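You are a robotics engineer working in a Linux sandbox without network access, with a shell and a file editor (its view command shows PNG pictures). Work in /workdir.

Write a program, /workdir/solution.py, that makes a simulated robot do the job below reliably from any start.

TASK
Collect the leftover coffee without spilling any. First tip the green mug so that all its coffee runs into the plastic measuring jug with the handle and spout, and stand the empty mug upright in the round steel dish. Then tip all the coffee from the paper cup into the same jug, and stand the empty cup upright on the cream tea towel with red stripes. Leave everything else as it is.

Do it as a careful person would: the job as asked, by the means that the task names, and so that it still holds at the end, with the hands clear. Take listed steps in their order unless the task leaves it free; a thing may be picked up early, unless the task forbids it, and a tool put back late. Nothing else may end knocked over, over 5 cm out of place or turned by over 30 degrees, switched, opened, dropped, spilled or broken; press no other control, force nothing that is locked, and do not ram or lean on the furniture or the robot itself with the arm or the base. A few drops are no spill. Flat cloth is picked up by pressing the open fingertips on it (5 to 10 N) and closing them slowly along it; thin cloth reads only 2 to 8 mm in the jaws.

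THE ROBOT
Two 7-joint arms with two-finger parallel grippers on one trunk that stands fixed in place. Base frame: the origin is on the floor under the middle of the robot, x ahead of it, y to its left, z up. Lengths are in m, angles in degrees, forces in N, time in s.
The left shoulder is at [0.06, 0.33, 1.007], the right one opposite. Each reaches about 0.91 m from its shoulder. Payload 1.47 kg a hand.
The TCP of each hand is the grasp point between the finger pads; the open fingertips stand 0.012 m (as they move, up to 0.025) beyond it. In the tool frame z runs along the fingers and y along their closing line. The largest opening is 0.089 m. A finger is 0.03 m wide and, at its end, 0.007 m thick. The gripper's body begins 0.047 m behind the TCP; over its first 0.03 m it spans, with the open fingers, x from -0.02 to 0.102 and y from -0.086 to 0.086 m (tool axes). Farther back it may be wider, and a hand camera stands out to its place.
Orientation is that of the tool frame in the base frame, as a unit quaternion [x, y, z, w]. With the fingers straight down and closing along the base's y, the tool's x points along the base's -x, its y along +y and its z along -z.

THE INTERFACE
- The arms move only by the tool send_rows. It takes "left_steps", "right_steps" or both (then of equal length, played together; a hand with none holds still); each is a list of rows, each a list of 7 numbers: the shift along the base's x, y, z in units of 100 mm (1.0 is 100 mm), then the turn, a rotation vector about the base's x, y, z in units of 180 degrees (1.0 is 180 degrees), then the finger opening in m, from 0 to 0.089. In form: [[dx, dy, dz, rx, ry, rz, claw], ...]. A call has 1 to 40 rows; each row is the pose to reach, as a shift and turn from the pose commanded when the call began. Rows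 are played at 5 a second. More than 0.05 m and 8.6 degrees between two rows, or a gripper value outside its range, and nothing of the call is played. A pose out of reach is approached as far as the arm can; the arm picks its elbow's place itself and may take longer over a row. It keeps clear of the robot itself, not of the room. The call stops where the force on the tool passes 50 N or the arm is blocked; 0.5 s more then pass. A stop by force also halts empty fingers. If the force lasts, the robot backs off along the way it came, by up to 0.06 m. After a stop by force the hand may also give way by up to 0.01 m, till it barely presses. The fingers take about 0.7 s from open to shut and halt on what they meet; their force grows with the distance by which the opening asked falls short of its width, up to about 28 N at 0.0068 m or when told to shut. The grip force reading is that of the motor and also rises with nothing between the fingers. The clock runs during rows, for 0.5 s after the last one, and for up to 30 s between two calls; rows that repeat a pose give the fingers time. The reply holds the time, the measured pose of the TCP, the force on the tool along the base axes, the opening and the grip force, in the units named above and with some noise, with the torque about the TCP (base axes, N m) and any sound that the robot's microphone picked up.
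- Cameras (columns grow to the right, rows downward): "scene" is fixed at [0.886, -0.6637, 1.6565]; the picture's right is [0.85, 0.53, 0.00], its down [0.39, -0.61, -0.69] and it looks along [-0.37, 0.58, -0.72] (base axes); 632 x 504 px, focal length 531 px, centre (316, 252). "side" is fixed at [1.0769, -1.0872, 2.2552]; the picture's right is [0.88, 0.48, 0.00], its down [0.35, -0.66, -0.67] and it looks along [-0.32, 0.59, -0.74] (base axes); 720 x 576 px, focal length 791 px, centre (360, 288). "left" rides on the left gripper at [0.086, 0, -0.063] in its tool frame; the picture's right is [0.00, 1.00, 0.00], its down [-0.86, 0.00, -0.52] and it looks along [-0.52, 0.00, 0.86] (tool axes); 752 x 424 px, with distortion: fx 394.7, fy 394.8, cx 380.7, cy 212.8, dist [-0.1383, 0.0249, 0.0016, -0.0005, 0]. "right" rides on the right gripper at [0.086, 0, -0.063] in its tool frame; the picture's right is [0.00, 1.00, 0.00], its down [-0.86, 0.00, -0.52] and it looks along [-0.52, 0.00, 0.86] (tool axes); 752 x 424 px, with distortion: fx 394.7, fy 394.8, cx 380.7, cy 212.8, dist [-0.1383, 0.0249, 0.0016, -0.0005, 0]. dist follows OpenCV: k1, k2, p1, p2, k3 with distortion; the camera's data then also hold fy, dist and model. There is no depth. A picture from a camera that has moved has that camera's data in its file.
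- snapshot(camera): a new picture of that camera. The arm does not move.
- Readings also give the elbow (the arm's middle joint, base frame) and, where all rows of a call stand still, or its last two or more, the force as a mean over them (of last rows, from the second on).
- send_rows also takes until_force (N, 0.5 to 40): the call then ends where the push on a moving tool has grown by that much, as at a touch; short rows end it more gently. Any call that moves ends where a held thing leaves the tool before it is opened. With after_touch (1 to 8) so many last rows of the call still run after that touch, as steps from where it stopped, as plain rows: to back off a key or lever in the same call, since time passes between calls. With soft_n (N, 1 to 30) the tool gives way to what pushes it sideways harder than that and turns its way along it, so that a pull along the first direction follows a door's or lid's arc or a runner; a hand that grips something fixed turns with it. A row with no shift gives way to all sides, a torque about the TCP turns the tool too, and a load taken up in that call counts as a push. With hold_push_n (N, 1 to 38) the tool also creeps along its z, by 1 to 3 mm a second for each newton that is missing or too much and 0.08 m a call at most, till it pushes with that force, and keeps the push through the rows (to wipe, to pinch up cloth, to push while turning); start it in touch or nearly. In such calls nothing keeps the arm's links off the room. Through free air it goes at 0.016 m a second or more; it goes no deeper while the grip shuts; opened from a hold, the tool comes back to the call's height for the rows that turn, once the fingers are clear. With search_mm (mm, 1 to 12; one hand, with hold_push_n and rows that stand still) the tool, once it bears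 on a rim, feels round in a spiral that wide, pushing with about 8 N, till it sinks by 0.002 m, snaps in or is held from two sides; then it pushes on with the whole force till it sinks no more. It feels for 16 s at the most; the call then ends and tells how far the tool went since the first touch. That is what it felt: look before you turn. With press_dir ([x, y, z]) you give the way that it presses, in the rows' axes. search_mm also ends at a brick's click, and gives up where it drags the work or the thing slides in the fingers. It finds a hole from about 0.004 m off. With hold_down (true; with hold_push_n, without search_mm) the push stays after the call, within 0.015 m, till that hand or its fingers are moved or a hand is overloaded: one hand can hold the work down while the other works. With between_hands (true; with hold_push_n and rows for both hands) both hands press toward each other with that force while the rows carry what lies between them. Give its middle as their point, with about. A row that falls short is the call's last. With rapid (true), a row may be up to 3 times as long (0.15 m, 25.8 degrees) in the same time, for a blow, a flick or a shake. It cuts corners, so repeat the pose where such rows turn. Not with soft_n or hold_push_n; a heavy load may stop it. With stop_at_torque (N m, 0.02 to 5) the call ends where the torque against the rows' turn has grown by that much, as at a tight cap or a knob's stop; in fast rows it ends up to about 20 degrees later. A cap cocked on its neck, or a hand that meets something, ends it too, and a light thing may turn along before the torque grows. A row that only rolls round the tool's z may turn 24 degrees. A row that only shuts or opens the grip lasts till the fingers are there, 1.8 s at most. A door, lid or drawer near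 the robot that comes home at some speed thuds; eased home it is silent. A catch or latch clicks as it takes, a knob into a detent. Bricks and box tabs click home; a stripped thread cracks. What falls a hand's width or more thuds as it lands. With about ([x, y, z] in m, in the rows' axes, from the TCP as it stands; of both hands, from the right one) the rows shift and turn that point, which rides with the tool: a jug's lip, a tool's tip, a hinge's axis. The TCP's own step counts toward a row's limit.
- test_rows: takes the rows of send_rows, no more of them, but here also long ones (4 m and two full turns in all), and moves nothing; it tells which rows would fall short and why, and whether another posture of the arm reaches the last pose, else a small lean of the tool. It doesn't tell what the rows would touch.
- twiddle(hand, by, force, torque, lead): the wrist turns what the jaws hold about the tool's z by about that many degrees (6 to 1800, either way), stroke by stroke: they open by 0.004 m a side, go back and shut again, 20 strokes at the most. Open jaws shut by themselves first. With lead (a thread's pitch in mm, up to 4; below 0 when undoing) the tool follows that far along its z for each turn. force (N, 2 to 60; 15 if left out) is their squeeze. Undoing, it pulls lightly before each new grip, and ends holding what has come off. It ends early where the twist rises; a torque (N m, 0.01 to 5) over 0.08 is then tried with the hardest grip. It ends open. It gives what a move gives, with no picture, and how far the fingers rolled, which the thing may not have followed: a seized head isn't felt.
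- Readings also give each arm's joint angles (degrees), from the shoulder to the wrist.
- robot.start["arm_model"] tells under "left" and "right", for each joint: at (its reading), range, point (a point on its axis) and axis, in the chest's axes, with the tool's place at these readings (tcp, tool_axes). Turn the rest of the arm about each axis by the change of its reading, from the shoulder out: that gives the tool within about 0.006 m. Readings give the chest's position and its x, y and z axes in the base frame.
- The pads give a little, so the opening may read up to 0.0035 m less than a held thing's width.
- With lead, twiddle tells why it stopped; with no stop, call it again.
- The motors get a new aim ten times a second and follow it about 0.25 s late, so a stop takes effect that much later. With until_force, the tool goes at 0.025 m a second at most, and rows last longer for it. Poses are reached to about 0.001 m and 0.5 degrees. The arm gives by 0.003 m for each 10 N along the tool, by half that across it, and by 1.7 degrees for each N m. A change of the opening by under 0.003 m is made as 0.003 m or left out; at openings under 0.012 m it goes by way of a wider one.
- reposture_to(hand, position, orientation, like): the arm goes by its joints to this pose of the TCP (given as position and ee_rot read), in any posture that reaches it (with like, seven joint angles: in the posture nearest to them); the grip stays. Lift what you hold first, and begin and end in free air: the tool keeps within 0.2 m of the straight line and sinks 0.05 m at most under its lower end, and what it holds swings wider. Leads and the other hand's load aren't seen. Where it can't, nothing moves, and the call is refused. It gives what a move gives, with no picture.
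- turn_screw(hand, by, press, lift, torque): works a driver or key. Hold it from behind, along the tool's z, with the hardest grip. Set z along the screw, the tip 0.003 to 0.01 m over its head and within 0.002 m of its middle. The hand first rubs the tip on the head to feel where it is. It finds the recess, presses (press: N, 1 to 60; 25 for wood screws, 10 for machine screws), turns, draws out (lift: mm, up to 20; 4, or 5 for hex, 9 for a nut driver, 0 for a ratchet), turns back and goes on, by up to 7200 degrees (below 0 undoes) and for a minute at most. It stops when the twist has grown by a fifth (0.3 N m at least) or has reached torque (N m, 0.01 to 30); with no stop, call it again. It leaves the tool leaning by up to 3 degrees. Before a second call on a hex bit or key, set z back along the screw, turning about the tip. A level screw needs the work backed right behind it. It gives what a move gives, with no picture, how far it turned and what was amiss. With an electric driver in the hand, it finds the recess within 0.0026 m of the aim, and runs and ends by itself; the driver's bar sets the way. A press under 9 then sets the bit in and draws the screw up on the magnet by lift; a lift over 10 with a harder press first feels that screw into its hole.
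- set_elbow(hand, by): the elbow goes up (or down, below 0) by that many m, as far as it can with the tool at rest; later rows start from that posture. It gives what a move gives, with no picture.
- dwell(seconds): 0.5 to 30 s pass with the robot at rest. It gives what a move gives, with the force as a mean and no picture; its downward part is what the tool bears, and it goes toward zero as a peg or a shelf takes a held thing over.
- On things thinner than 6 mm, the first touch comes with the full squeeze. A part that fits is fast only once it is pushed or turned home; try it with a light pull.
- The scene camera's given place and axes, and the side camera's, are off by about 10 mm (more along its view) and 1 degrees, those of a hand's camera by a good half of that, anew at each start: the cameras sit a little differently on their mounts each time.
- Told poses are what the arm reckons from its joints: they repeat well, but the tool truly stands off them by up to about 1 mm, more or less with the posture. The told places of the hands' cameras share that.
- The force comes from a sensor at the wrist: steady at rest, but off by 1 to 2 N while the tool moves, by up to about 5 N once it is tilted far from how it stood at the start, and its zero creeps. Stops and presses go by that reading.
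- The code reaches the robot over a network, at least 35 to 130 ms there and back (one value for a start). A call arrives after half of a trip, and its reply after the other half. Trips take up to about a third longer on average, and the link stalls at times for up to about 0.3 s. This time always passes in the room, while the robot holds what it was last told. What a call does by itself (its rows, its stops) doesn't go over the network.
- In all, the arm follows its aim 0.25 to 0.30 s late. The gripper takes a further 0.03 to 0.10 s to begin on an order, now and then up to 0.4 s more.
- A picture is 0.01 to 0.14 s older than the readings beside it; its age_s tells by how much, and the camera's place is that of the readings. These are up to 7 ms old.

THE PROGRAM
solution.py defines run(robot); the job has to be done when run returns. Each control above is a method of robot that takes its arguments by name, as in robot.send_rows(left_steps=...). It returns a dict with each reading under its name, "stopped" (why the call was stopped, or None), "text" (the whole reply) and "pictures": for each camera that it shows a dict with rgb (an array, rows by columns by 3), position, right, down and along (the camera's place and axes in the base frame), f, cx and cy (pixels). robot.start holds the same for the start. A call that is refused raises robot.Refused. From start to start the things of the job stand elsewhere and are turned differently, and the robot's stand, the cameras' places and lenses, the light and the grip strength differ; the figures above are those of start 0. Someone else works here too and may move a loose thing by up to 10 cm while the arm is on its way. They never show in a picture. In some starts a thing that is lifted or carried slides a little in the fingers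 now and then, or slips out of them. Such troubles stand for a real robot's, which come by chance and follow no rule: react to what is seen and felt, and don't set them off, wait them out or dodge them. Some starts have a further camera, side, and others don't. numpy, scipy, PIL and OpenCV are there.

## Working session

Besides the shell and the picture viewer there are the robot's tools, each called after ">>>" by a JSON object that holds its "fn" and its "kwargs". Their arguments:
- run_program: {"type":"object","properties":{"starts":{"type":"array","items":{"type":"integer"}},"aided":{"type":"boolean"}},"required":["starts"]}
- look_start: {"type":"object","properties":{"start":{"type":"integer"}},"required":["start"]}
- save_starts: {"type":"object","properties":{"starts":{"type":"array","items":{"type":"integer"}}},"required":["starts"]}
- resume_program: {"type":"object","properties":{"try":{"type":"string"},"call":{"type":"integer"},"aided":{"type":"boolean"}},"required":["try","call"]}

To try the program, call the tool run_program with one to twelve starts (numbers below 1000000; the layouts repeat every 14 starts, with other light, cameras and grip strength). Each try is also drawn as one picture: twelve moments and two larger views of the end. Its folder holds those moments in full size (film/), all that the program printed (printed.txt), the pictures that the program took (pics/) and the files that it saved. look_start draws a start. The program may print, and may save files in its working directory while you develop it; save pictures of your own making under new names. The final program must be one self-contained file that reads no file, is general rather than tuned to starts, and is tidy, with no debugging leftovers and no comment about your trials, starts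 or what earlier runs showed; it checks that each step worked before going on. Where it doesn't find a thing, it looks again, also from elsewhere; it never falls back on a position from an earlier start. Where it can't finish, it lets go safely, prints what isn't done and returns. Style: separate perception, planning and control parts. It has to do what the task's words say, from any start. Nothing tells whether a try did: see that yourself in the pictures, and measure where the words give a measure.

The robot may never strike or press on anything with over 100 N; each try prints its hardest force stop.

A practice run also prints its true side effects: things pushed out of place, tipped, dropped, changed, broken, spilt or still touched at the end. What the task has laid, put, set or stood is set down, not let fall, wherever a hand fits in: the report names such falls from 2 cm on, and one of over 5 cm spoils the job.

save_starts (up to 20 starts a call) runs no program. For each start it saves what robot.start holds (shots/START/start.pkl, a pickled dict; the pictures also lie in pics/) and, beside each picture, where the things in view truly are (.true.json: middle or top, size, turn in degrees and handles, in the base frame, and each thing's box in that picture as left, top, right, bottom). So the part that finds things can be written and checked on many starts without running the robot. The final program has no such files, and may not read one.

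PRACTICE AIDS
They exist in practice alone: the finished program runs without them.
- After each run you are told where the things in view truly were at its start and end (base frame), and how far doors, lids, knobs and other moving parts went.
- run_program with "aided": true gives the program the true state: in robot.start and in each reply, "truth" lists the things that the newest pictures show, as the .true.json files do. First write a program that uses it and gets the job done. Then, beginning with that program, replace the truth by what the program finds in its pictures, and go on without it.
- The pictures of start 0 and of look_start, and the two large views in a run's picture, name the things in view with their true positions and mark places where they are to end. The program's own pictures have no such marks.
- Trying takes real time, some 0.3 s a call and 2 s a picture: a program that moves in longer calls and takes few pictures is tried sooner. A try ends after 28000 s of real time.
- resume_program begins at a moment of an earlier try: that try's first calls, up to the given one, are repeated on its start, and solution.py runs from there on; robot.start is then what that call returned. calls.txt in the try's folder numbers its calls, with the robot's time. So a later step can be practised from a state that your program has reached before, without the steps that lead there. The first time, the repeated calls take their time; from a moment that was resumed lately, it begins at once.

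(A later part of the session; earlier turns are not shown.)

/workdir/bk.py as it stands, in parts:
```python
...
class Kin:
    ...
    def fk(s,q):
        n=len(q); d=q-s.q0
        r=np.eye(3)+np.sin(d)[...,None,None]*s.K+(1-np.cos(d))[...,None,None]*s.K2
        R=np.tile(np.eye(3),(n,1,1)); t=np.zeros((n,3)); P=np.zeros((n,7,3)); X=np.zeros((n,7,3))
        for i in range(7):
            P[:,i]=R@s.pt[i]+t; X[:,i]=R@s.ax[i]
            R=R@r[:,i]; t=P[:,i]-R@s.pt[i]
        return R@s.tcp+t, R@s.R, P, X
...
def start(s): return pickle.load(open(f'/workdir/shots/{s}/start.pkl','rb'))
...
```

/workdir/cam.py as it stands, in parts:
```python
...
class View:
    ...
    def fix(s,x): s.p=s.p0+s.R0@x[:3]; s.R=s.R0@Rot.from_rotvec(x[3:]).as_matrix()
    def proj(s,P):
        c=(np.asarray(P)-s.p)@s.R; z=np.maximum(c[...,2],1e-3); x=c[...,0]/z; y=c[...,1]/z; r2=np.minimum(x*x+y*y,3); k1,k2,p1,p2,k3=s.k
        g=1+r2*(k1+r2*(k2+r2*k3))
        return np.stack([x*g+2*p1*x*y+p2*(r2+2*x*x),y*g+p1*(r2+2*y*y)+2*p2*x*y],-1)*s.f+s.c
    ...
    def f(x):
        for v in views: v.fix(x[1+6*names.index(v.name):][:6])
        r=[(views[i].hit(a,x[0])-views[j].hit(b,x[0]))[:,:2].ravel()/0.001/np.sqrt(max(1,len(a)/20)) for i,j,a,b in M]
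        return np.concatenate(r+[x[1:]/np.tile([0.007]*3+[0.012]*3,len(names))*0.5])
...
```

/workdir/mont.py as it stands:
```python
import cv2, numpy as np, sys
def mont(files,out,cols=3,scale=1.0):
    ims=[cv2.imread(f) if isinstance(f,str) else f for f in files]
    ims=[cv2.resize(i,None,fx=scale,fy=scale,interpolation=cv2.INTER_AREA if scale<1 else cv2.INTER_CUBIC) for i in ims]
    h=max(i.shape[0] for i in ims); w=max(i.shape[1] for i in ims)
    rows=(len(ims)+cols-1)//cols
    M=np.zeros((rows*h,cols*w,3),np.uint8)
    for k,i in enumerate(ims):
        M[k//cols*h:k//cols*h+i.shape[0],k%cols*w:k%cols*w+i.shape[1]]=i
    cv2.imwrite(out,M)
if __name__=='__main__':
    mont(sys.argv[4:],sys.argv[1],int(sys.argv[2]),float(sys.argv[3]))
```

```bash
cd /workdir; cut -c1-220 runs/004_start3/printed.txt | head -30; cd runs/004_start3/pics; python3 /workdir/mont.py /workdir/v/a.png 3 0.8 $(ls *_right.png | tail -n +2 | head -18);  python3 /workdir/mont.py /workdir/v/b.png 3 0.8 $(ls *_left.png | tail -n +3 | head -12)
```

```text
repost 2.6 [ -17.    9.    2.  126.   80.  101. -136.] [-17.0, 9.4, 1.7, 125.6, 79.4, 101.5, -135.7] [0.4939, 0.187, 1.0499] None
repost 6.2 [ -59.   27.    5.  103.   61.   96. -134.] [-58.3, 27.4, 5.1, 102.5, 61.3, 96.3, -134.0] [0.509, -0.5627, 0.968] None
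right t 7.7 p [ 0.5193 -0.5459  0.8437] err 1.1 0.22 q [-55.8, 40.5, 5.6, 103.0, 61.6, 87.6, -145.0] F [0.9, -1.1, 0.6] T [-0.03, 0.04, 0.2] w 0.0889 0.0 None []
  weigh empty [1.0, -0.8, 0.6] [-0.06, 0.06, 0.2] 0.0889 0.0 [('mug', [0.414, 0.223, 0.807], 0), ('paper cup', [0.561, -0.473, 0.816], 0)]
right t 13.2 p [ 0.5577 -0.4793  0.8218] err 0.4 0.19 q [-50.3, 40.5, 9.4, 108.0, 67.4, 79.2, -146.9] F [0.8, -1.0, 0.4] T [-0.02, 0.03, 0.19] w 0.0889 0.0 None []
right t 14.7 p [ 0.5576 -0.4796  0.8218] err 0.6 0.19 q [-50.3, 40.5, 9.4, 108.0, 67.4, 79.2, -146.9] F [0.9, -1.1, 0.3] T [-0.01, 0.02, 0.2] w 0.0827 0.1 None []
  weigh 0.083 [0.9, -1.0, 0.4] [-0.03, 0.03, 0.19] 0.0827 0.1 [('mug', [0.414, 0.223, 0.807], 0), ('paper cup', [0.561, -0.473, 0.816], 0)]
right t 17.5 p [ 0.5576 -0.4796  0.8219] err 0.6 0.19 q [-50.3, 40.5, 9.4, 108.0, 67.4, 79.2, -146.9] F [0.8, -1.0, 0.5] T [-0.03, 0.03, 0.18] w 0.0801 0.1 None []
  weigh 0.08 [0.8, -1.0, 0.4] [-0.02, 0.03, 0.18] 0.0801 0.1 [('mug', [0.414, 0.223, 0.807], 0), ('paper cup', [0.561, -0.473, 0.816], 0)]
right t 20.3 p [ 0.5576 -0.4796  0.8219] err 0.6 0.19 q [-50.3, 40.5, 9.4, 108.0, 67.4, 79.2, -146.9] F [0.7, -1.1, 0.7] T [-0.03, 0.04, 0.18] w 0.0772 1.1 None []
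  weigh 0.077 [0.8, -1.2, 0.7] [-0.03, 0.03, 0.2] 0.0772 0.7 [('mug', [0.414, 0.223, 0.807], 0), ('paper cup', [0.561, -0.473, 0.816], 0)]
right t 23.3 p [ 0.5575 -0.4798  0.8221] err 0.7 0.19 q [-50.3, 40.5, 9.3, 108.0, 67.4, 79.2, -146.9] F [0.7, -1.3, 1.4] T [-0.03, 0.04, 0.19] w 0.0741 2.2 None []
  weigh 0.074 [0.9, -1.5, 1.5] [-0.01, 0.04, 0.22] 0.0741 2.1 [('mug', [0.414, 0.223, 0.807], 0), ('paper cup', [0.561, -0.473, 0.816], 0)]
right t 26.3 p [ 0.5572 -0.4792  0.8224] err 0.5 0.28 q [-50.3, 40.4, 9.4, 108.1, 67.4, 79.2, -146.8] F [0.6, -0.9, 1.4] T [-0.02, 0.07, 0.21] w 0.0715 3.3 None []
  weigh 0.071 [0.5, -0.6, 1.3] [-0.02, 0.05, 0.19] 0.0715 3.4 [('mug', [0.414, 0.223, 0.807], 0), ('paper cup', [0.561, -0.472, 0.816], 0)]
right t 29.3 p [ 0.5571 -0.4796  0.8227] err 1.0 0.19 q [-50.3, 40.4, 9.4, 108.1, 67.4, 79.2, -146.8] F [0.4, -1.7, 1.2] T [0.01, 0.02, 0.19] w 0.0697 5.4 None []
  weigh 0.068 [0.7, -1.7, 1.4] [-0.01, 0.03, 0.18] 0.0697 5.5 [('mug', [0.414, 0.223, 0.807], 0), ('paper cup', [0.561, -0.472, 0.816], 0)]
right t 32.7 p [ 0.5573 -0.4788  0.8416] err 0.5 0.28 q [-50.5, 37.6, 9.5, 109.1, 67.4, 79.9, -145.3] F [0.6, -0.9, -0.6] T [-0.01, 0.02, 0.13] w 0.0692 4.5 None []
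  weigh lifted [0.5, -0.8, -0.6] [-0.02, 0.02, 0.13] 0.0692 5.2 [('mug', [0.414, 0.223, 0.807], 0), ('paper cup', [0.561, -0.472, 0.836], 0)]
right t 37.3 p [ 0.5572 -0.4791  1.0117] err 0.4 0.28 q [-52.1, 18.1, 10.0, 109.7, 67.8, 88.7, -128.5] F [0.7, -0.9, -0.4] T [-0.04, 0.03, 0.16] w 0.0692 4.8 None []
  weigh up [0.8, -0.7, -0.5] [-0.04, 0.04, 0.15] 0.0692 5.2 [('mug', [0.414, 0.223, 0.807], 0), ('paper cup', [0.561, -0.472, 1.005], 0)]
right t 46.0 p [ 0.4407 -0.0257  0.9901] err 0.7 0.18 q [-18.2, -31.4, 56.6, 153.0, 153.6, 38.5, -135.6] F [0.8, -1.3, -0.7] T [0.02, 0.04, 0.22] w 0.0692 4.8 None []
  weigh over [0.7, -1.2, -0.6] [0.01, 0.04, 0.21] 0.0692 4.5 [('mug', [0.414, 0.223, 0.807], 0), ('paper cup', [0.446, -0.021, 0.983], 0)]
right t 52.4 p [ 0.4249 -0.0132  0.9807] err 0.8 0.21 q [-6.7, -22.3, 41.7, 154.2, 141.7, 44.4, -99.6] F [0.4, -0.7, -0.5] T [-0.03, 0.01, 0.12] w 0.0692 5.3 None []
  weigh 40 [0.5, -0.7, -0.6] [-0.03, 0.01, 0.14] 0.0692 5.3 [('mug', [0.414, 0.223, 0.807], 0), ('paper cup', [0.427, -0.005, 0.975], 40)]
right t 56.2 p [ 0.4245 -0.0126  0.9681] err 0.7 0.31 q [-6.2, -17.2, 38.2, 154.9, 139.3, 50.4, -89.6] F [0.4, -1.0, -0.3] T [-0.05, 0.03, 0.14] w 0.0697 5.3 None []
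  weigh 55 [0.7, -1.1, -0.3] [-0.05, 0.03, 0.18] 0.0697 5.0 [('mug', [0.414, 0.223, 0.807], 0), ('paper cup', [0.425, -0.003, 0.963], 55)]
right t 59.6 p [ 0.4268 -0.014   0.9663] err 0.3 0.25 q [-6.3, -14.4, 35.6, 155.2, 137.0, 55.0, -82.2] F [0.5, -0.9, -0.3] T [-0.07, 0.02, 0.16] w 0.0697 5.1 None []
  weigh 65 [0.4, -1.0, -0.4] [-0.05, 0.01, 0.14] 0.0697 5.4 [('mug', [0.414, 0.223, 0.807], 0), ('paper cup', [0.427, -0.004, 0.963], 65)]
right t 63.0 p [ 0.43   -0.0175  0.9694] err 0.7 0.29 q [-6.4, -12.8, 33.1, 155.1, 134.4, 58.6, -73.2] F [0.4, -0.7, -0.4] T [-0.04, 0.0, 0.11] w 0.0697 5.1 None []
```

View /workdir/v/a.png

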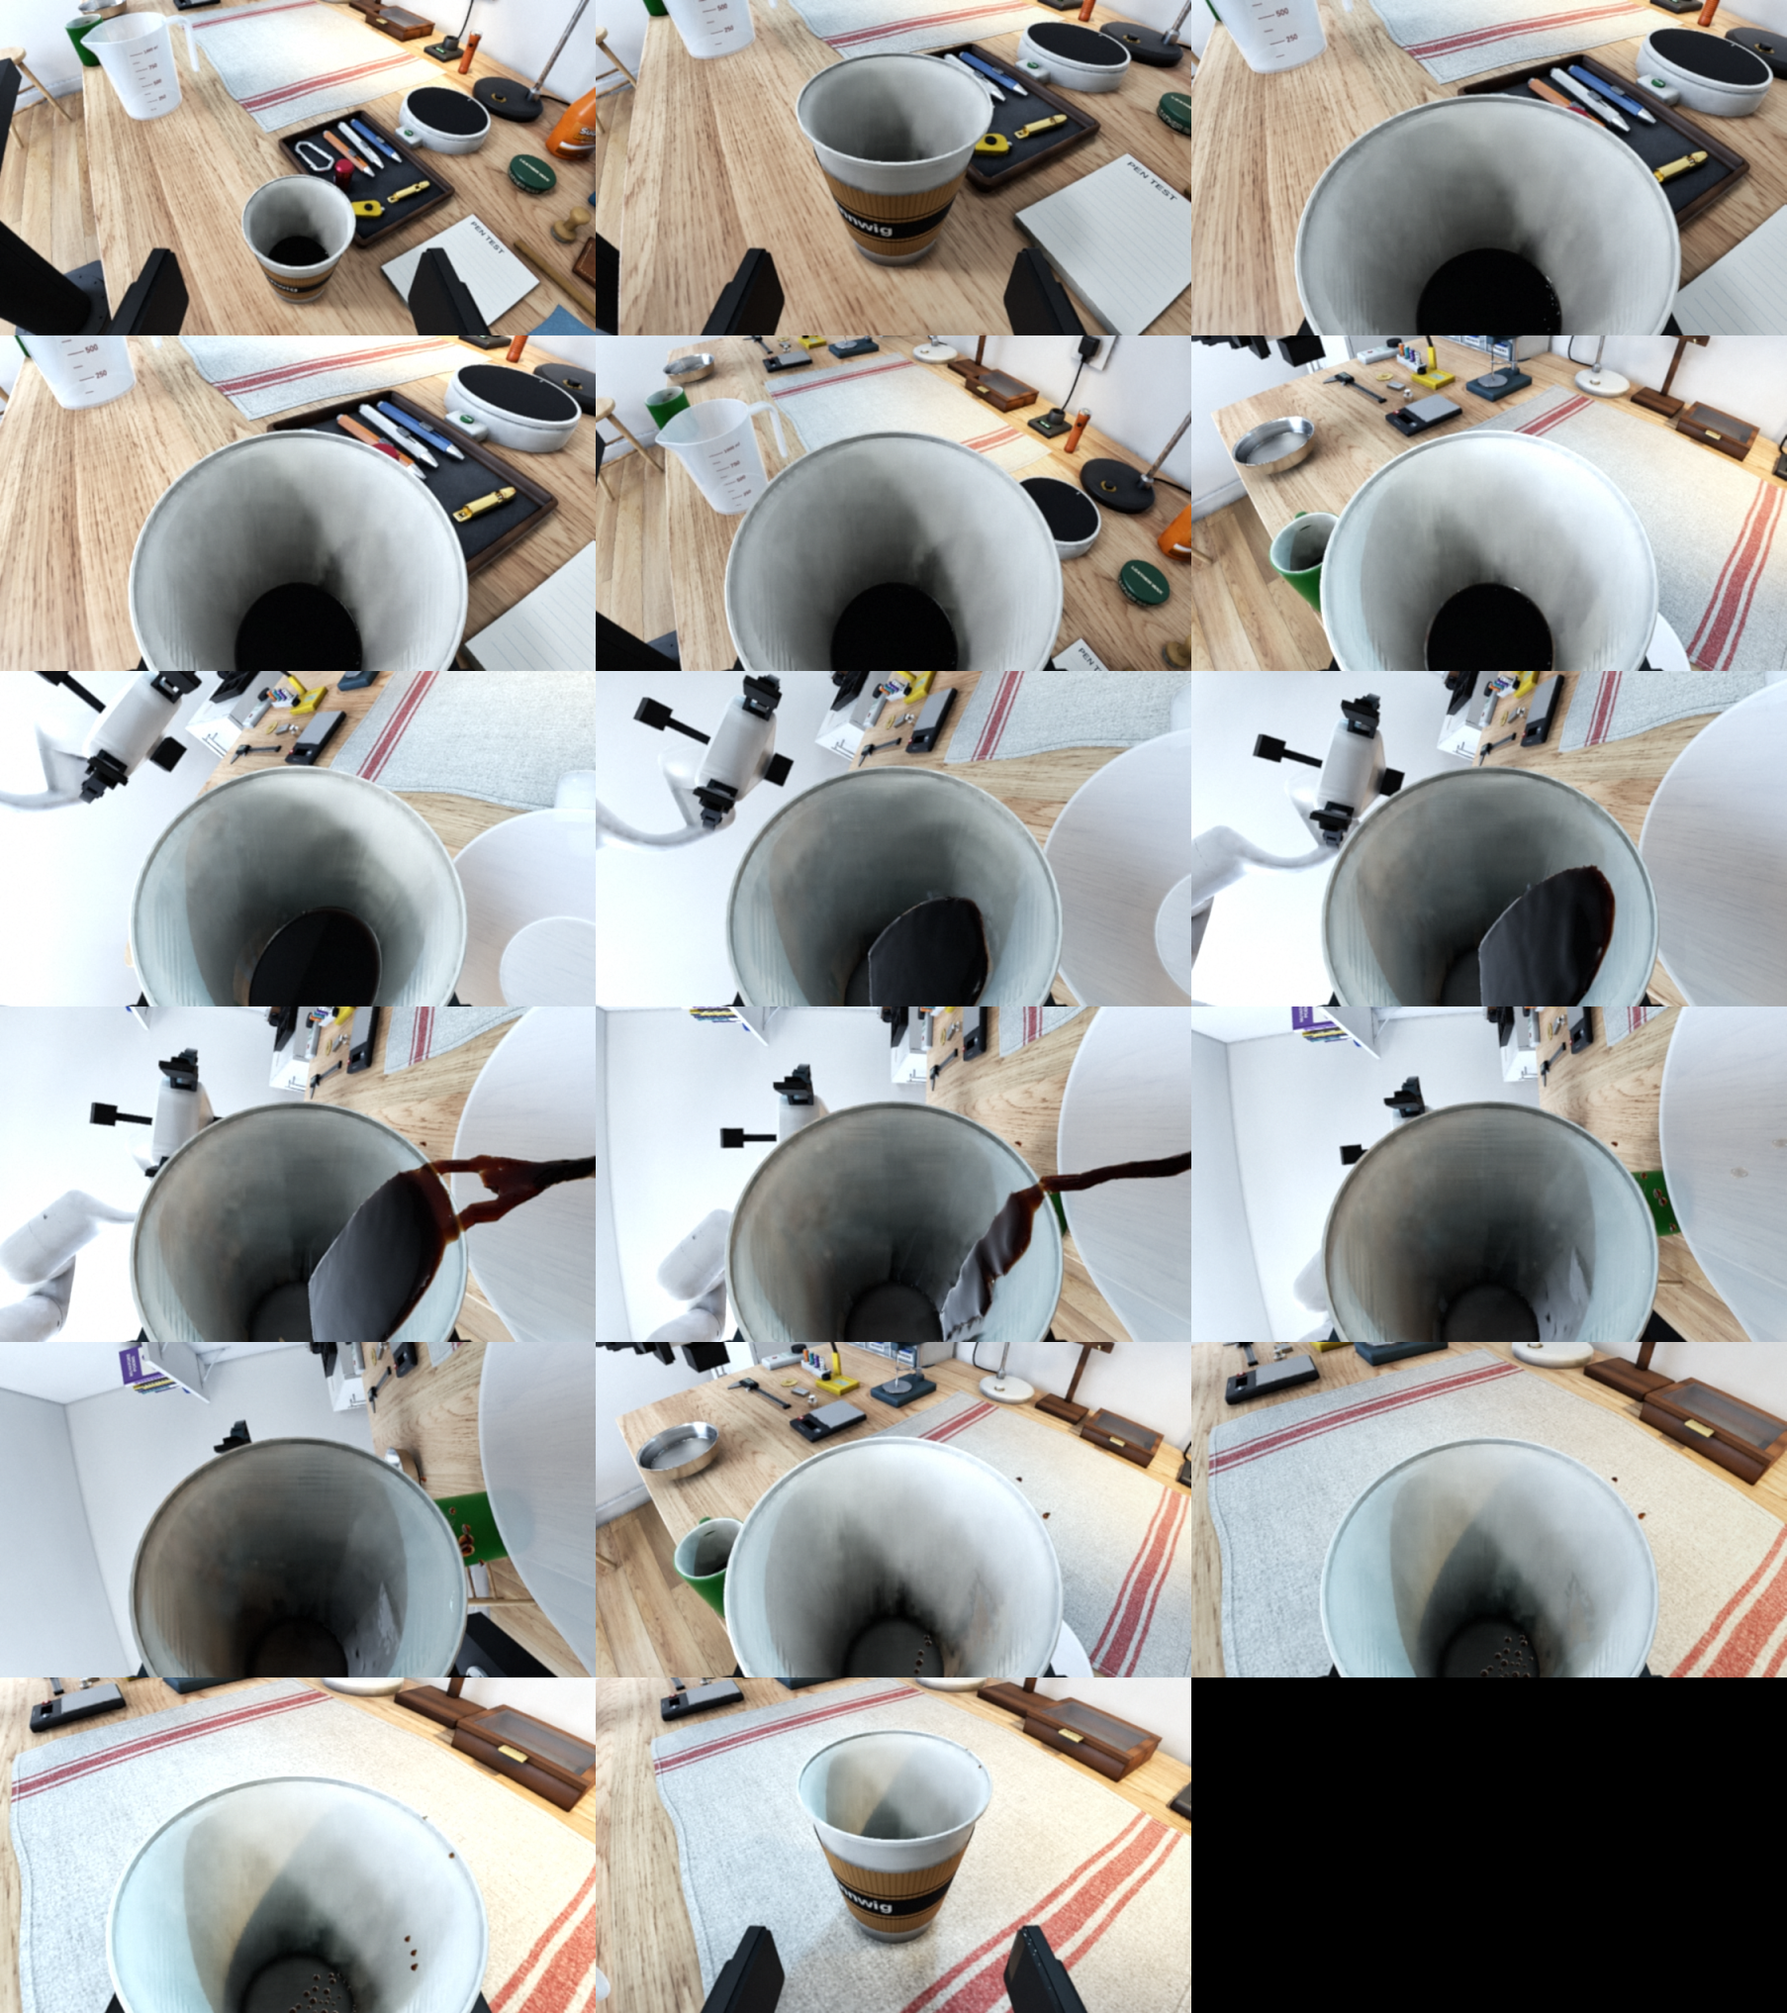

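View /workdir/v/b.png

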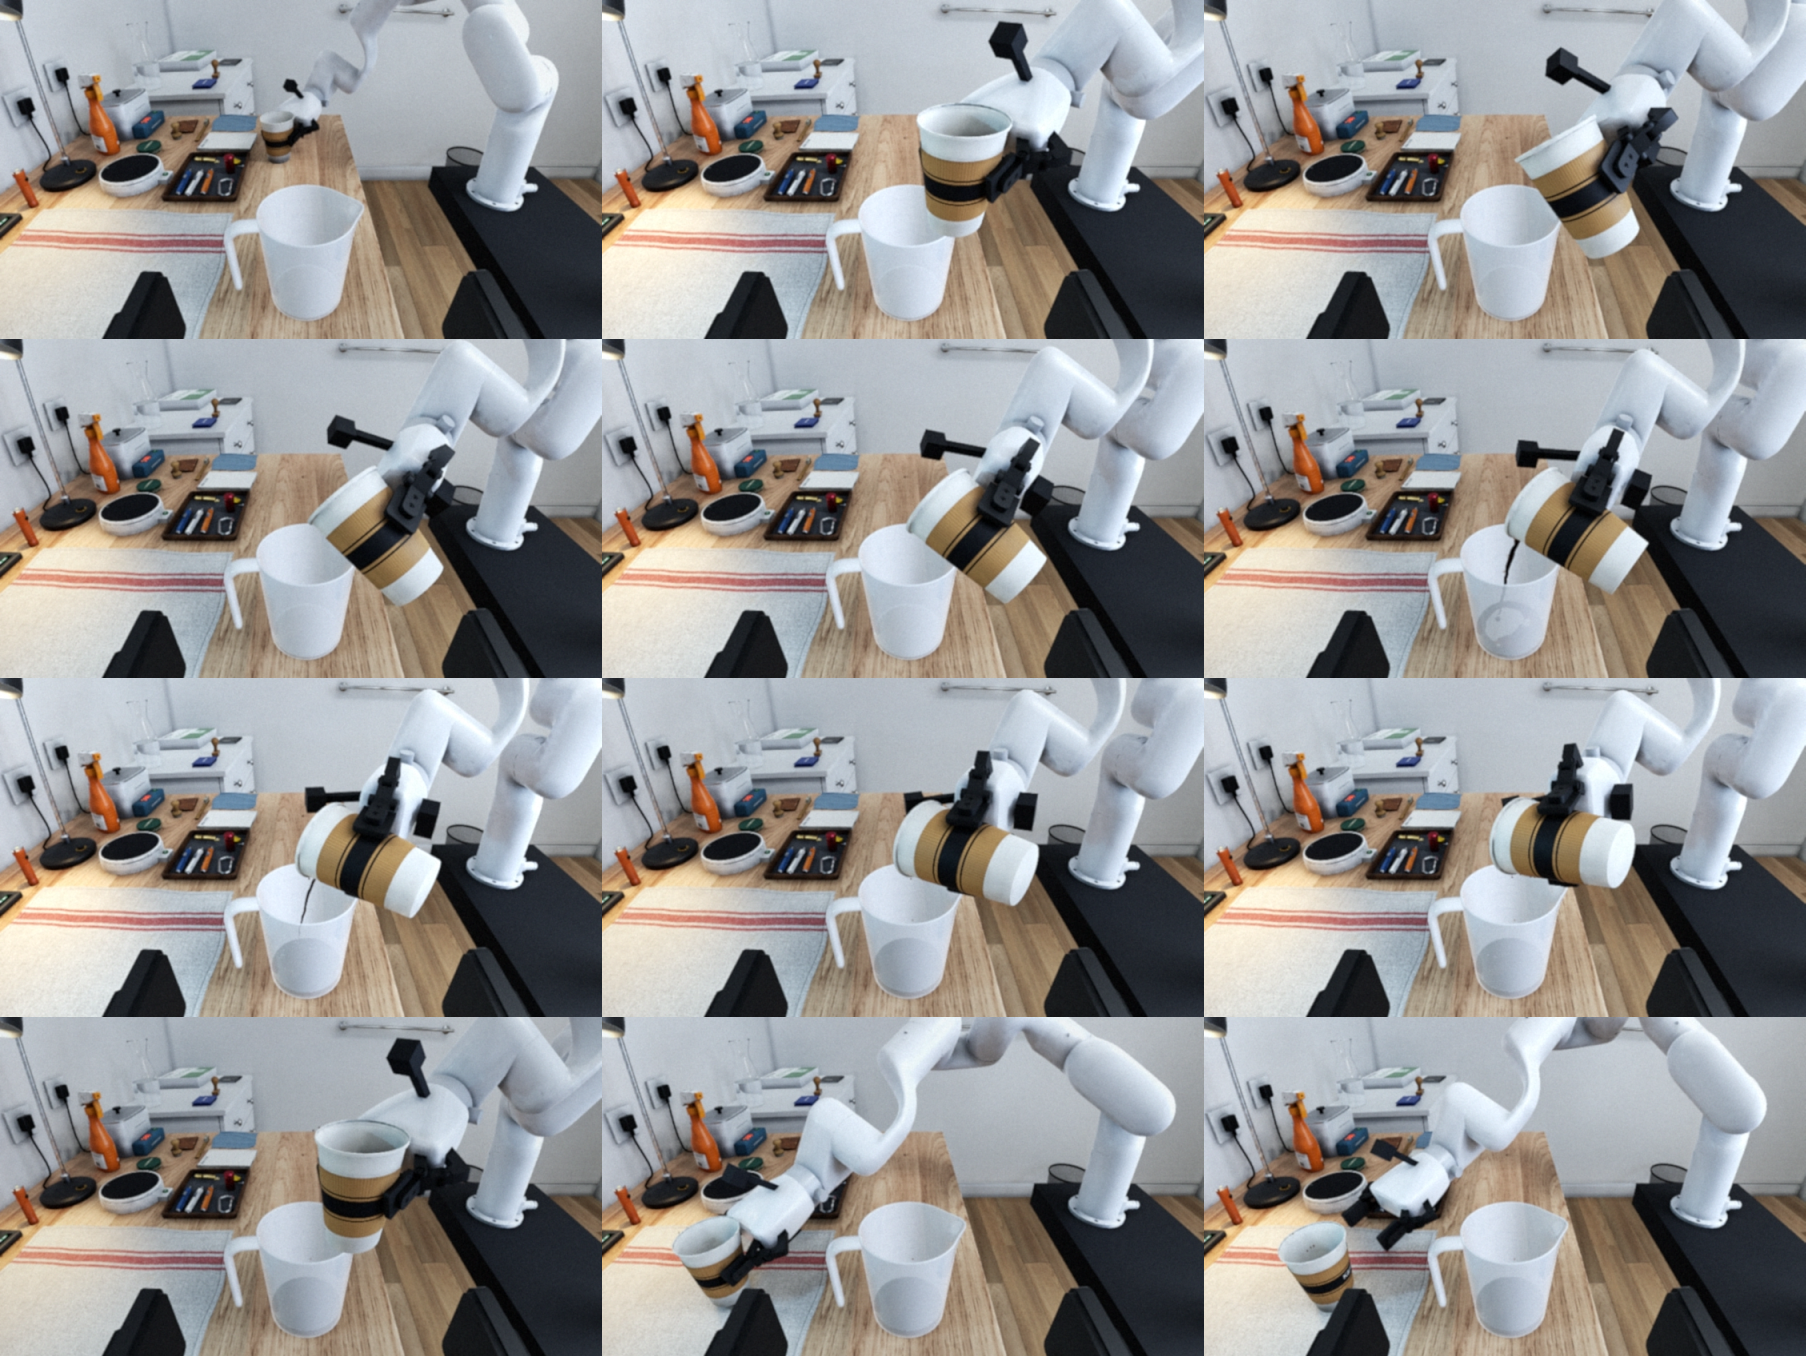

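```bash
cd /workdir; cat > c3.py <<'E'
from cam import *; import pickle
from bk import *
from mont import mont
X={'left':([-1.74,-7.35,12.04],[-0.08,-0.19,0.1]),'right':([0.72,-6.83,-7.28],[-0.22,0.61,-0.11]),'scene':([5.97,-3.68,37.85],[-0.23,0.54,-0.06]),'side':([-2.12,10.75,-12.57],[0.44,-0.16,-0.08])}
def view(n,r):
    v=View(n,r['pictures'][n]); v.fix(np.r_[np.array(X[n][0])/1000,np.radians(X[n][1])]); return v
HAND=np.array([(0,0,-.066,.02),(0,0,-.105,.034),(0,0,-.135,.04),(0,0,-.162,.054),(0,0,-.205,.044),(0,0,-.25,.046),(.09,0,-.069,.019),(.075,0,-.1,.011),(.055,0,-.125,.011),(-.042,0,-.092,.022),(-.042,0,-.112,.022)]+[(x,s*y,z,r) for s in(1,-1) for x,y,z,r in[(0,.032,-.066,.02),(0,.025,-.1,.03),(0,.072,-.07,.016),(0,.056,-.042,.017),(.008,.049,-.018,.009),(-.008,.049,-.018,.009),(.008,.047,.005,.008),(-.008,.047,.005,.008)]])
st=start(3)
def spheres(side,r):
    K=Kin(st,side); p,R,P,A=K.fk(np.radians([r[side+'_joint angles']])); p,R,P,A=p[0],R[0],P[0],A[0]
    S=[np.r_[p+R@h[:3],h[3]] for h in HAND]
    for a,b,t,j,o,rad in [(1,3,0,1,0,.065),(1,3,0,1,.06,.06),(1,3,.35,1,.02,.06),(1,3,.65,1,0,.055),(1,3,1,3,0,.055),(1,3,1,3,-.06,.055),(3,5,.3,3,-.02,.06),(3,5,.55,3,0,.05),(3,5,.78,5,.03,.05),(3,5,1,5,.055,.045),(3,5,1,5,0,.05)]:
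        S.append(np.r_[P[a]+(P[b]-P[a])*t+o*A[j],rad])
    return np.array(S)
def draw(v,S,k=2):
    im=cv2.resize(v.rgb[...,::-1],None,fx=k,fy=k,interpolation=cv2.INTER_CUBIC)
    for s in S:
        d=((s[:3]-v.p)@v.R)[2]
        if d>0.05: uv=v.proj(s[:3]); cv2.circle(im,tuple(np.round((uv+0.5)*k).astype(int)),int(s[3]/d*v.f[0]*k),(0,0,255),1)
    return im
if __name__=='__main__':
  A=pickle.load(open('runs/003_start3/shots.pkl','rb')); B=pickle.load(open('runs/004_start3/shots.pkl','rb'))
  ra=[r for n,r in A if n=='right']; lb=[r for n,r in B if n=='left']
  ims=[draw(view('right',ra[1]),spheres('left',ra[1]))[:600,300:1200],draw(view('right',ra[9]),spheres('left',ra[9]))[:600,100:1000],draw(view('left',lb[8]),spheres('right',lb[8]))[:600,600:1500],draw(view('left',lb[12]),spheres('right',lb[12]))[:700,300:1500]]
  ims.append(draw(view('side',st),np.r_[spheres('left',st),spheres('right',st)])[:800,:900])
  r=[r for n,r in B if n=='scene'][0]; ims.append(draw(view('scene',r),np.r_[spheres('left',r),spheres('right',r)])[:1000,:1200])
  mont(ims,'v/a.png',2,0.85)
E
python3 c3.py; python3 mont.py v/b.png 2 1.3 shots/3/pics/000_s{cene,ide}.png shots/11/pics/000_s{cene,ide}.png
```

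```text
Traceback (most recent call last):
  File "/workdir/c3.py", line 24, in <module>
    ims=[draw(view('right',ra[1]),spheres('left',ra[1]))[:600,300:1200],draw(view('right',ra[9]),spheres('left',ra[9]))[:600,100:1000],draw(view('left',lb[8]),spheres('right',lb[8]))[:600,600:1500],draw(view('left',lb[12]),spheres('right',lb[12]))[:700,300:1500]]
                                  ~~~~~~~^^^^^^^^^^^^^^
  File "/workdir/c3.py", line 10, in spheres
    K=Kin(st,side); p,R,P,A=K.fk(np.radians([r[side+'_joint angles']])); p,R,P,A=p[0],R[0],P[0],A[0]
                                             ~^^^^^^^^^^^^^^^^^^^^^^
KeyError: 'left_joint angles'
```

View /workdir/v/a.png

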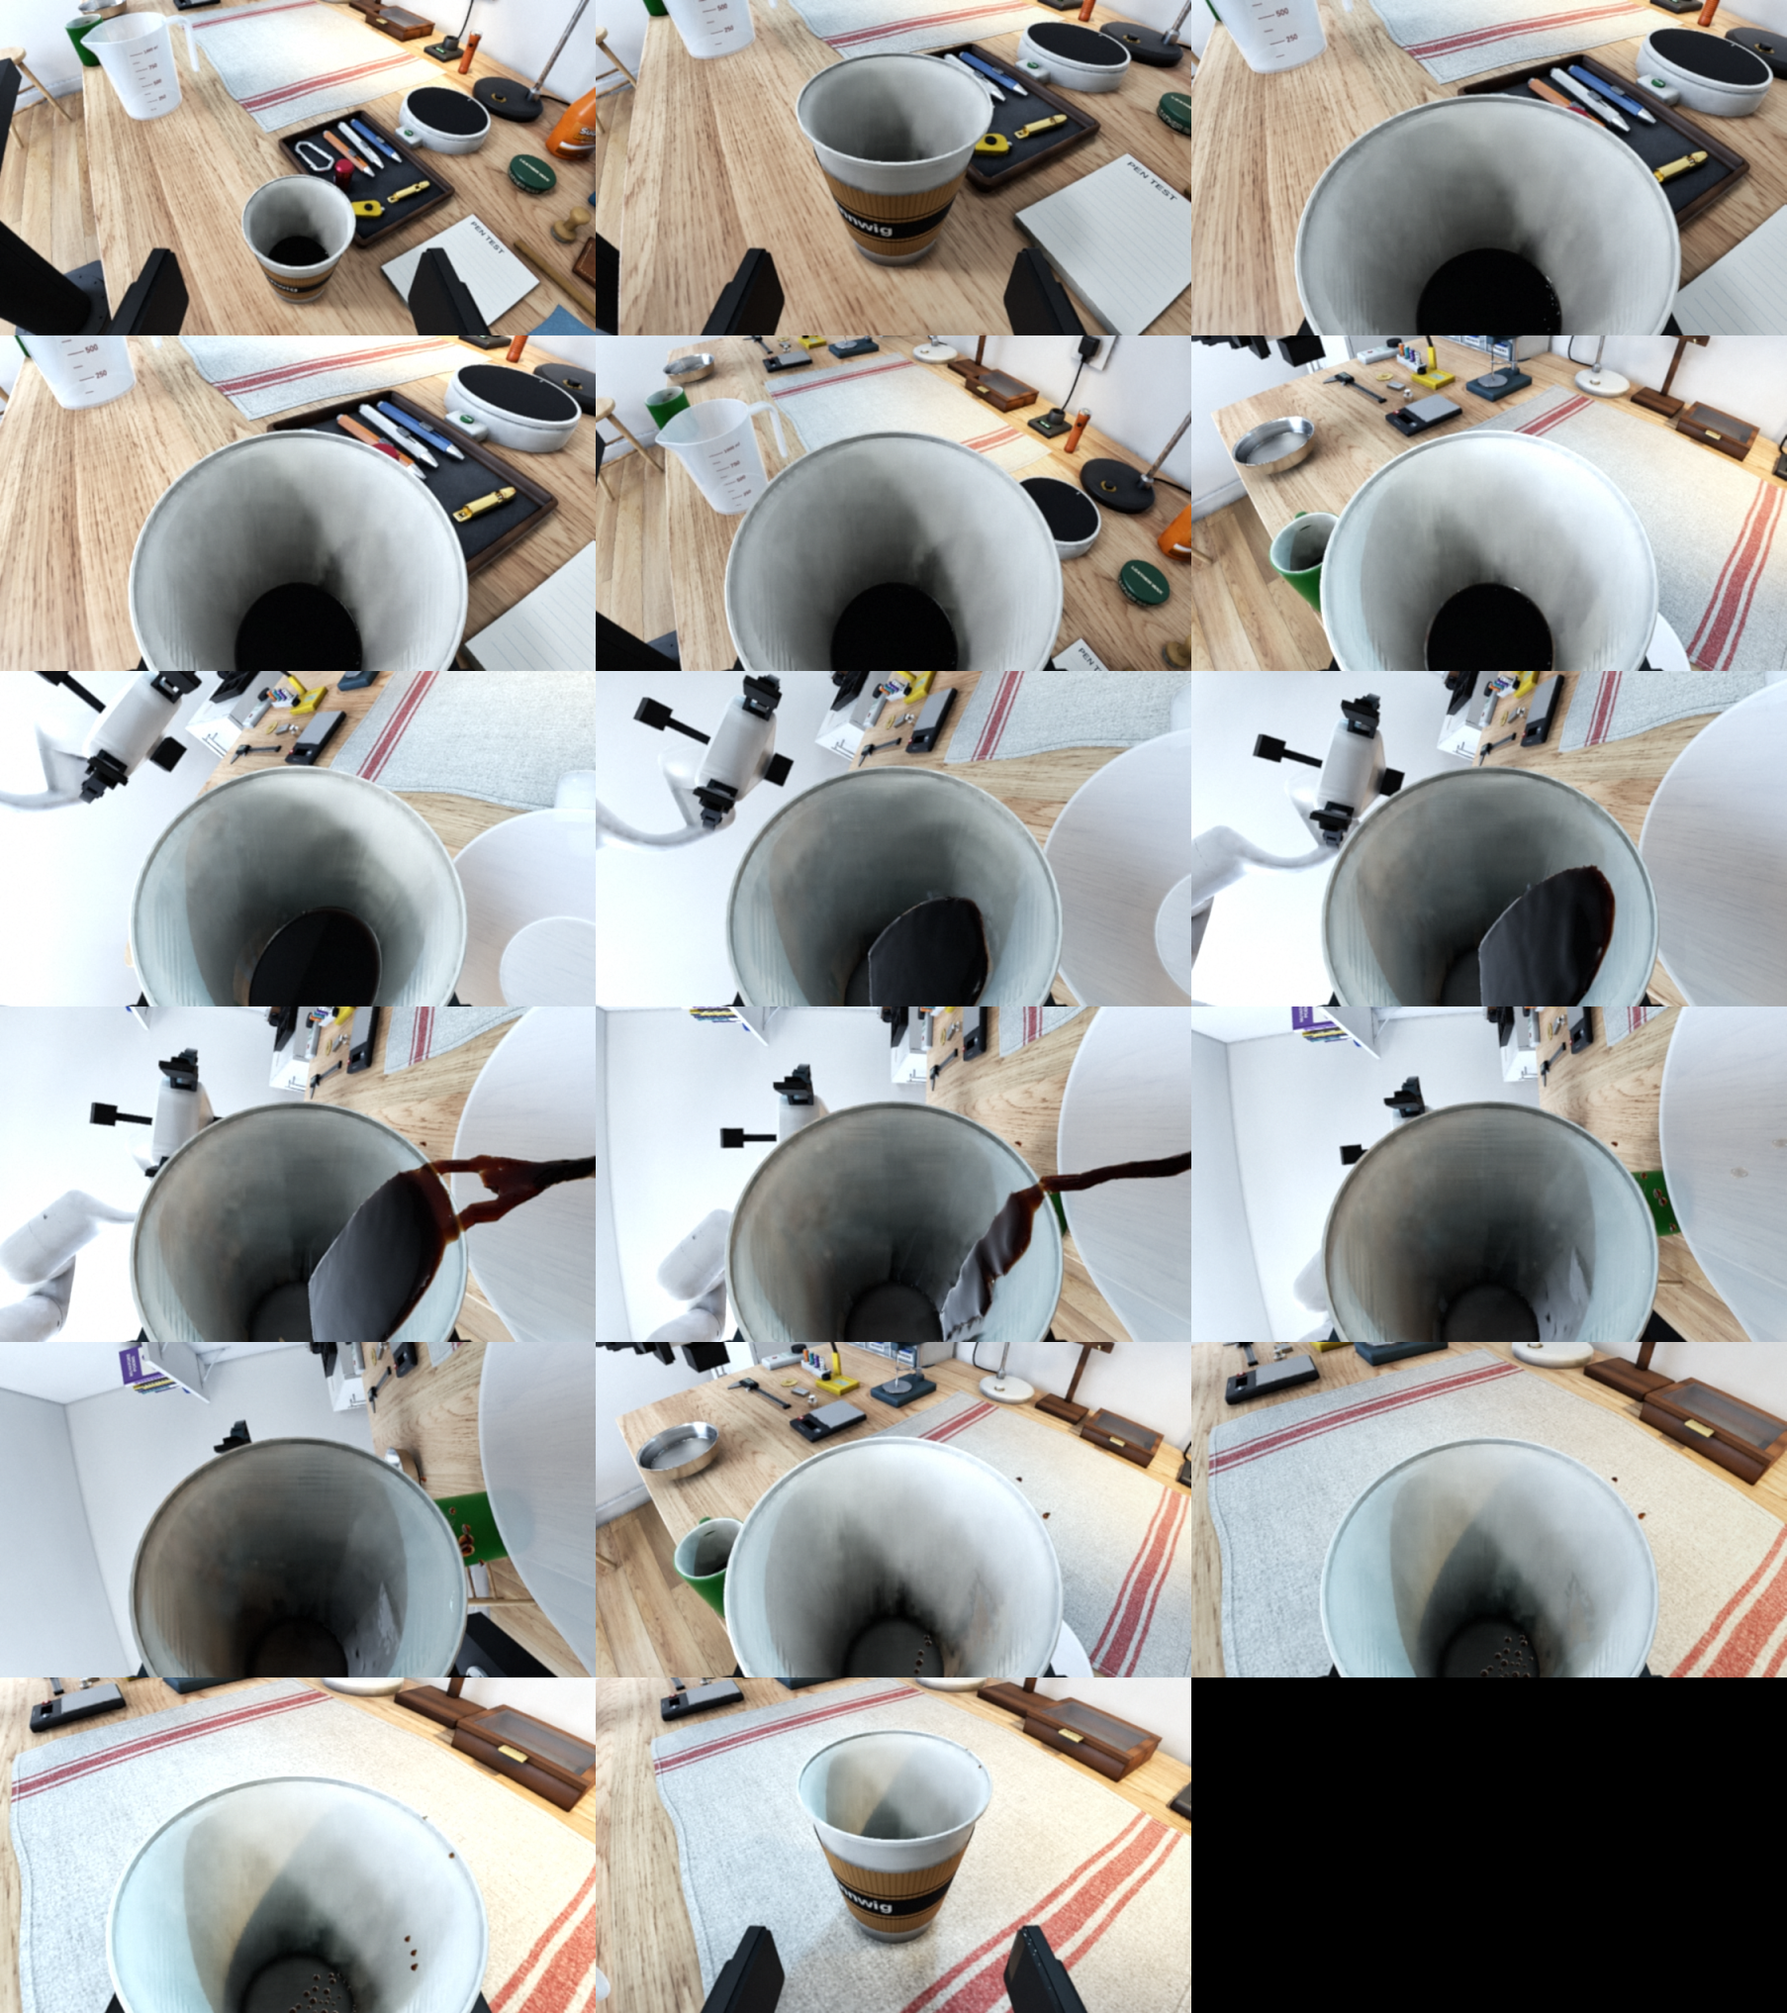

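View /workdir/v/b.png

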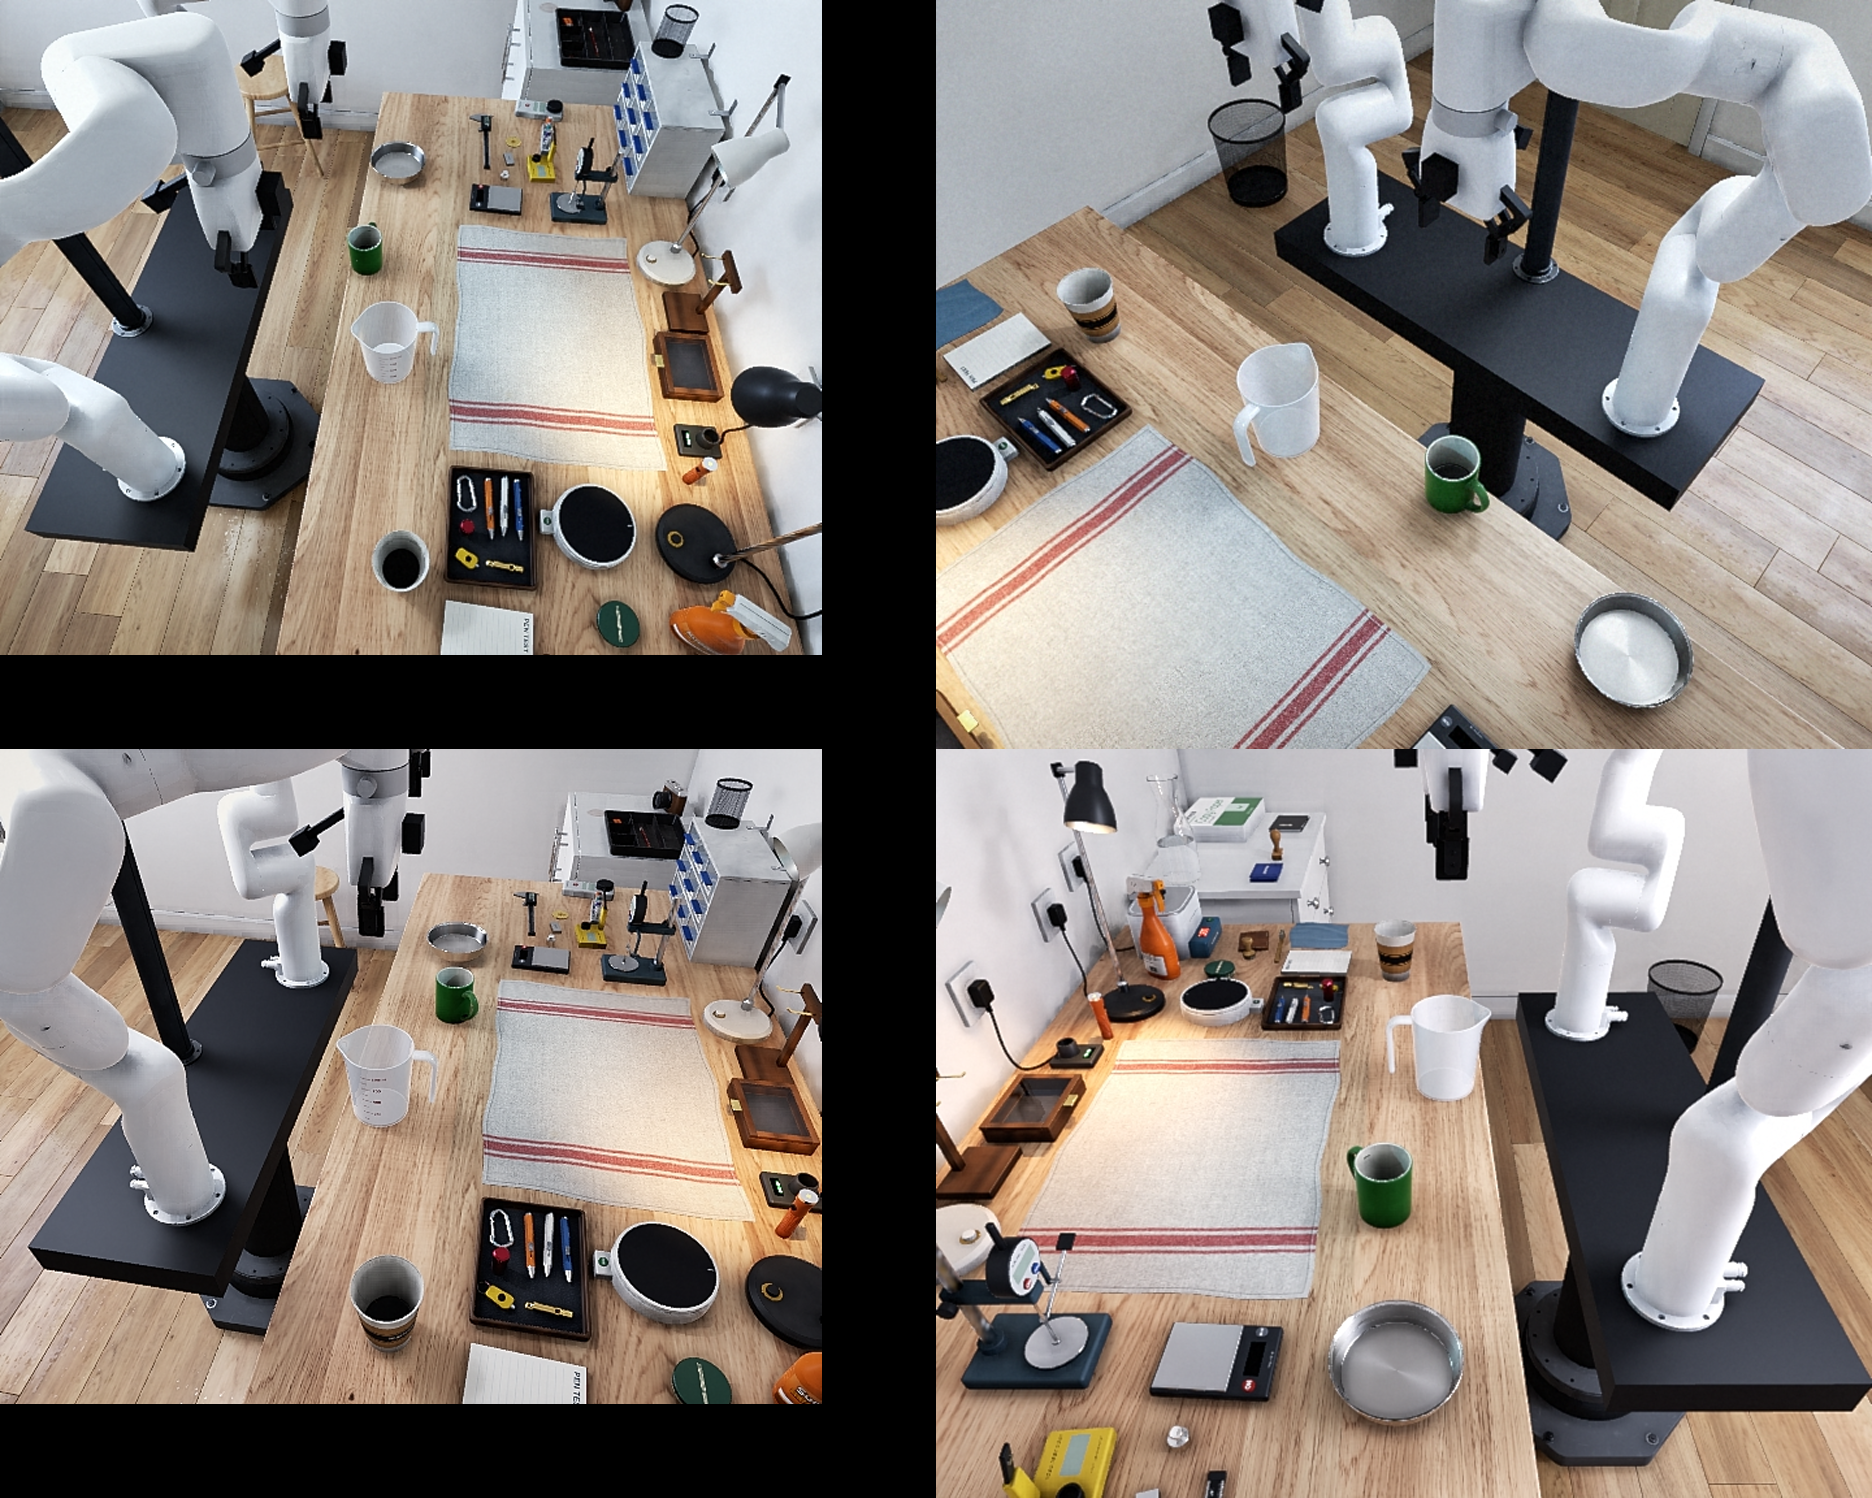

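```bash
cd /workdir; rm v/a.png; python3 - <<'E'
from c3 import *
A=pickle.load(open('runs/003_start3/shots.pkl','rb')); B=pickle.load(open('runs/004_start3/shots.pkl','rb'))
print({k:(v if k not in('pictures','truth') else '') for k,v in A[2][1].items()})
ra=[r for n,r in A if n=='right']; lb=[r for n,r in B if n=='left']
def S(side,q): return spheres(side,{side+'_joint angles':q})
ims=[draw(view('right',ra[9]),S('left',[59.6, 15.5, 0.6, 118.6, -93.0, 71.8, 0.1]))[:600,100:1000],draw(view('left',lb[8]),S('right',[-7.0, -10.6, 29.1, 154.4, 130.4, 64.7, -57.2]))[:600,600:1500],draw(view('left',lb[11]),S('right',[-21,58,44.6,87.3,93.6,24.7,-148.5]))[:700,300:1500]]
ims.append(draw(view('side',st),np.r_[spheres('left',st),spheres('right',st)])[:700,400:1440])
mont(ims,'v/a.png',2,0.75)
# robot plate, mast and lamp by triangulation
sc,sd=view('scene',st),view('side',st)
def tri(a,b):
    d1,d2=sc.ray([np.array(a)/1.3])[0],sd.ray([(np.array(b)-[936,0])/1.3])[0]; t=np.linalg.lstsq(np.c_[d1,-d2],sd.p-sc.p,rcond=None)[0]; return sc.p+d1*t[0],sd.p+d2*t[1]
print('mast',tri((130,320),(1536,268)),'plate',tri((197,535),(1276,228)), sd.hit((np.array([[1678,495],[1763,378]])-[936,0])/1.3,0.74))
E
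```

```text
{'stopped': None, 'text': 'taken', 'taken': '', 'truth': '', 'pictures': ''}
mast (array([-0.10951035,  0.0020085 ,  0.74309449]), array([-0.1051336 ,  0.00083128,  0.73946943])) plate (array([ 0.19001702, -0.44641209,  0.75967708]), array([ 0.16979327, -0.44018919,  0.76852639])) [[ 0.17103661  0.46490512  0.74      ]
 [-0.13555992  0.4579969   0.74      ]]
```

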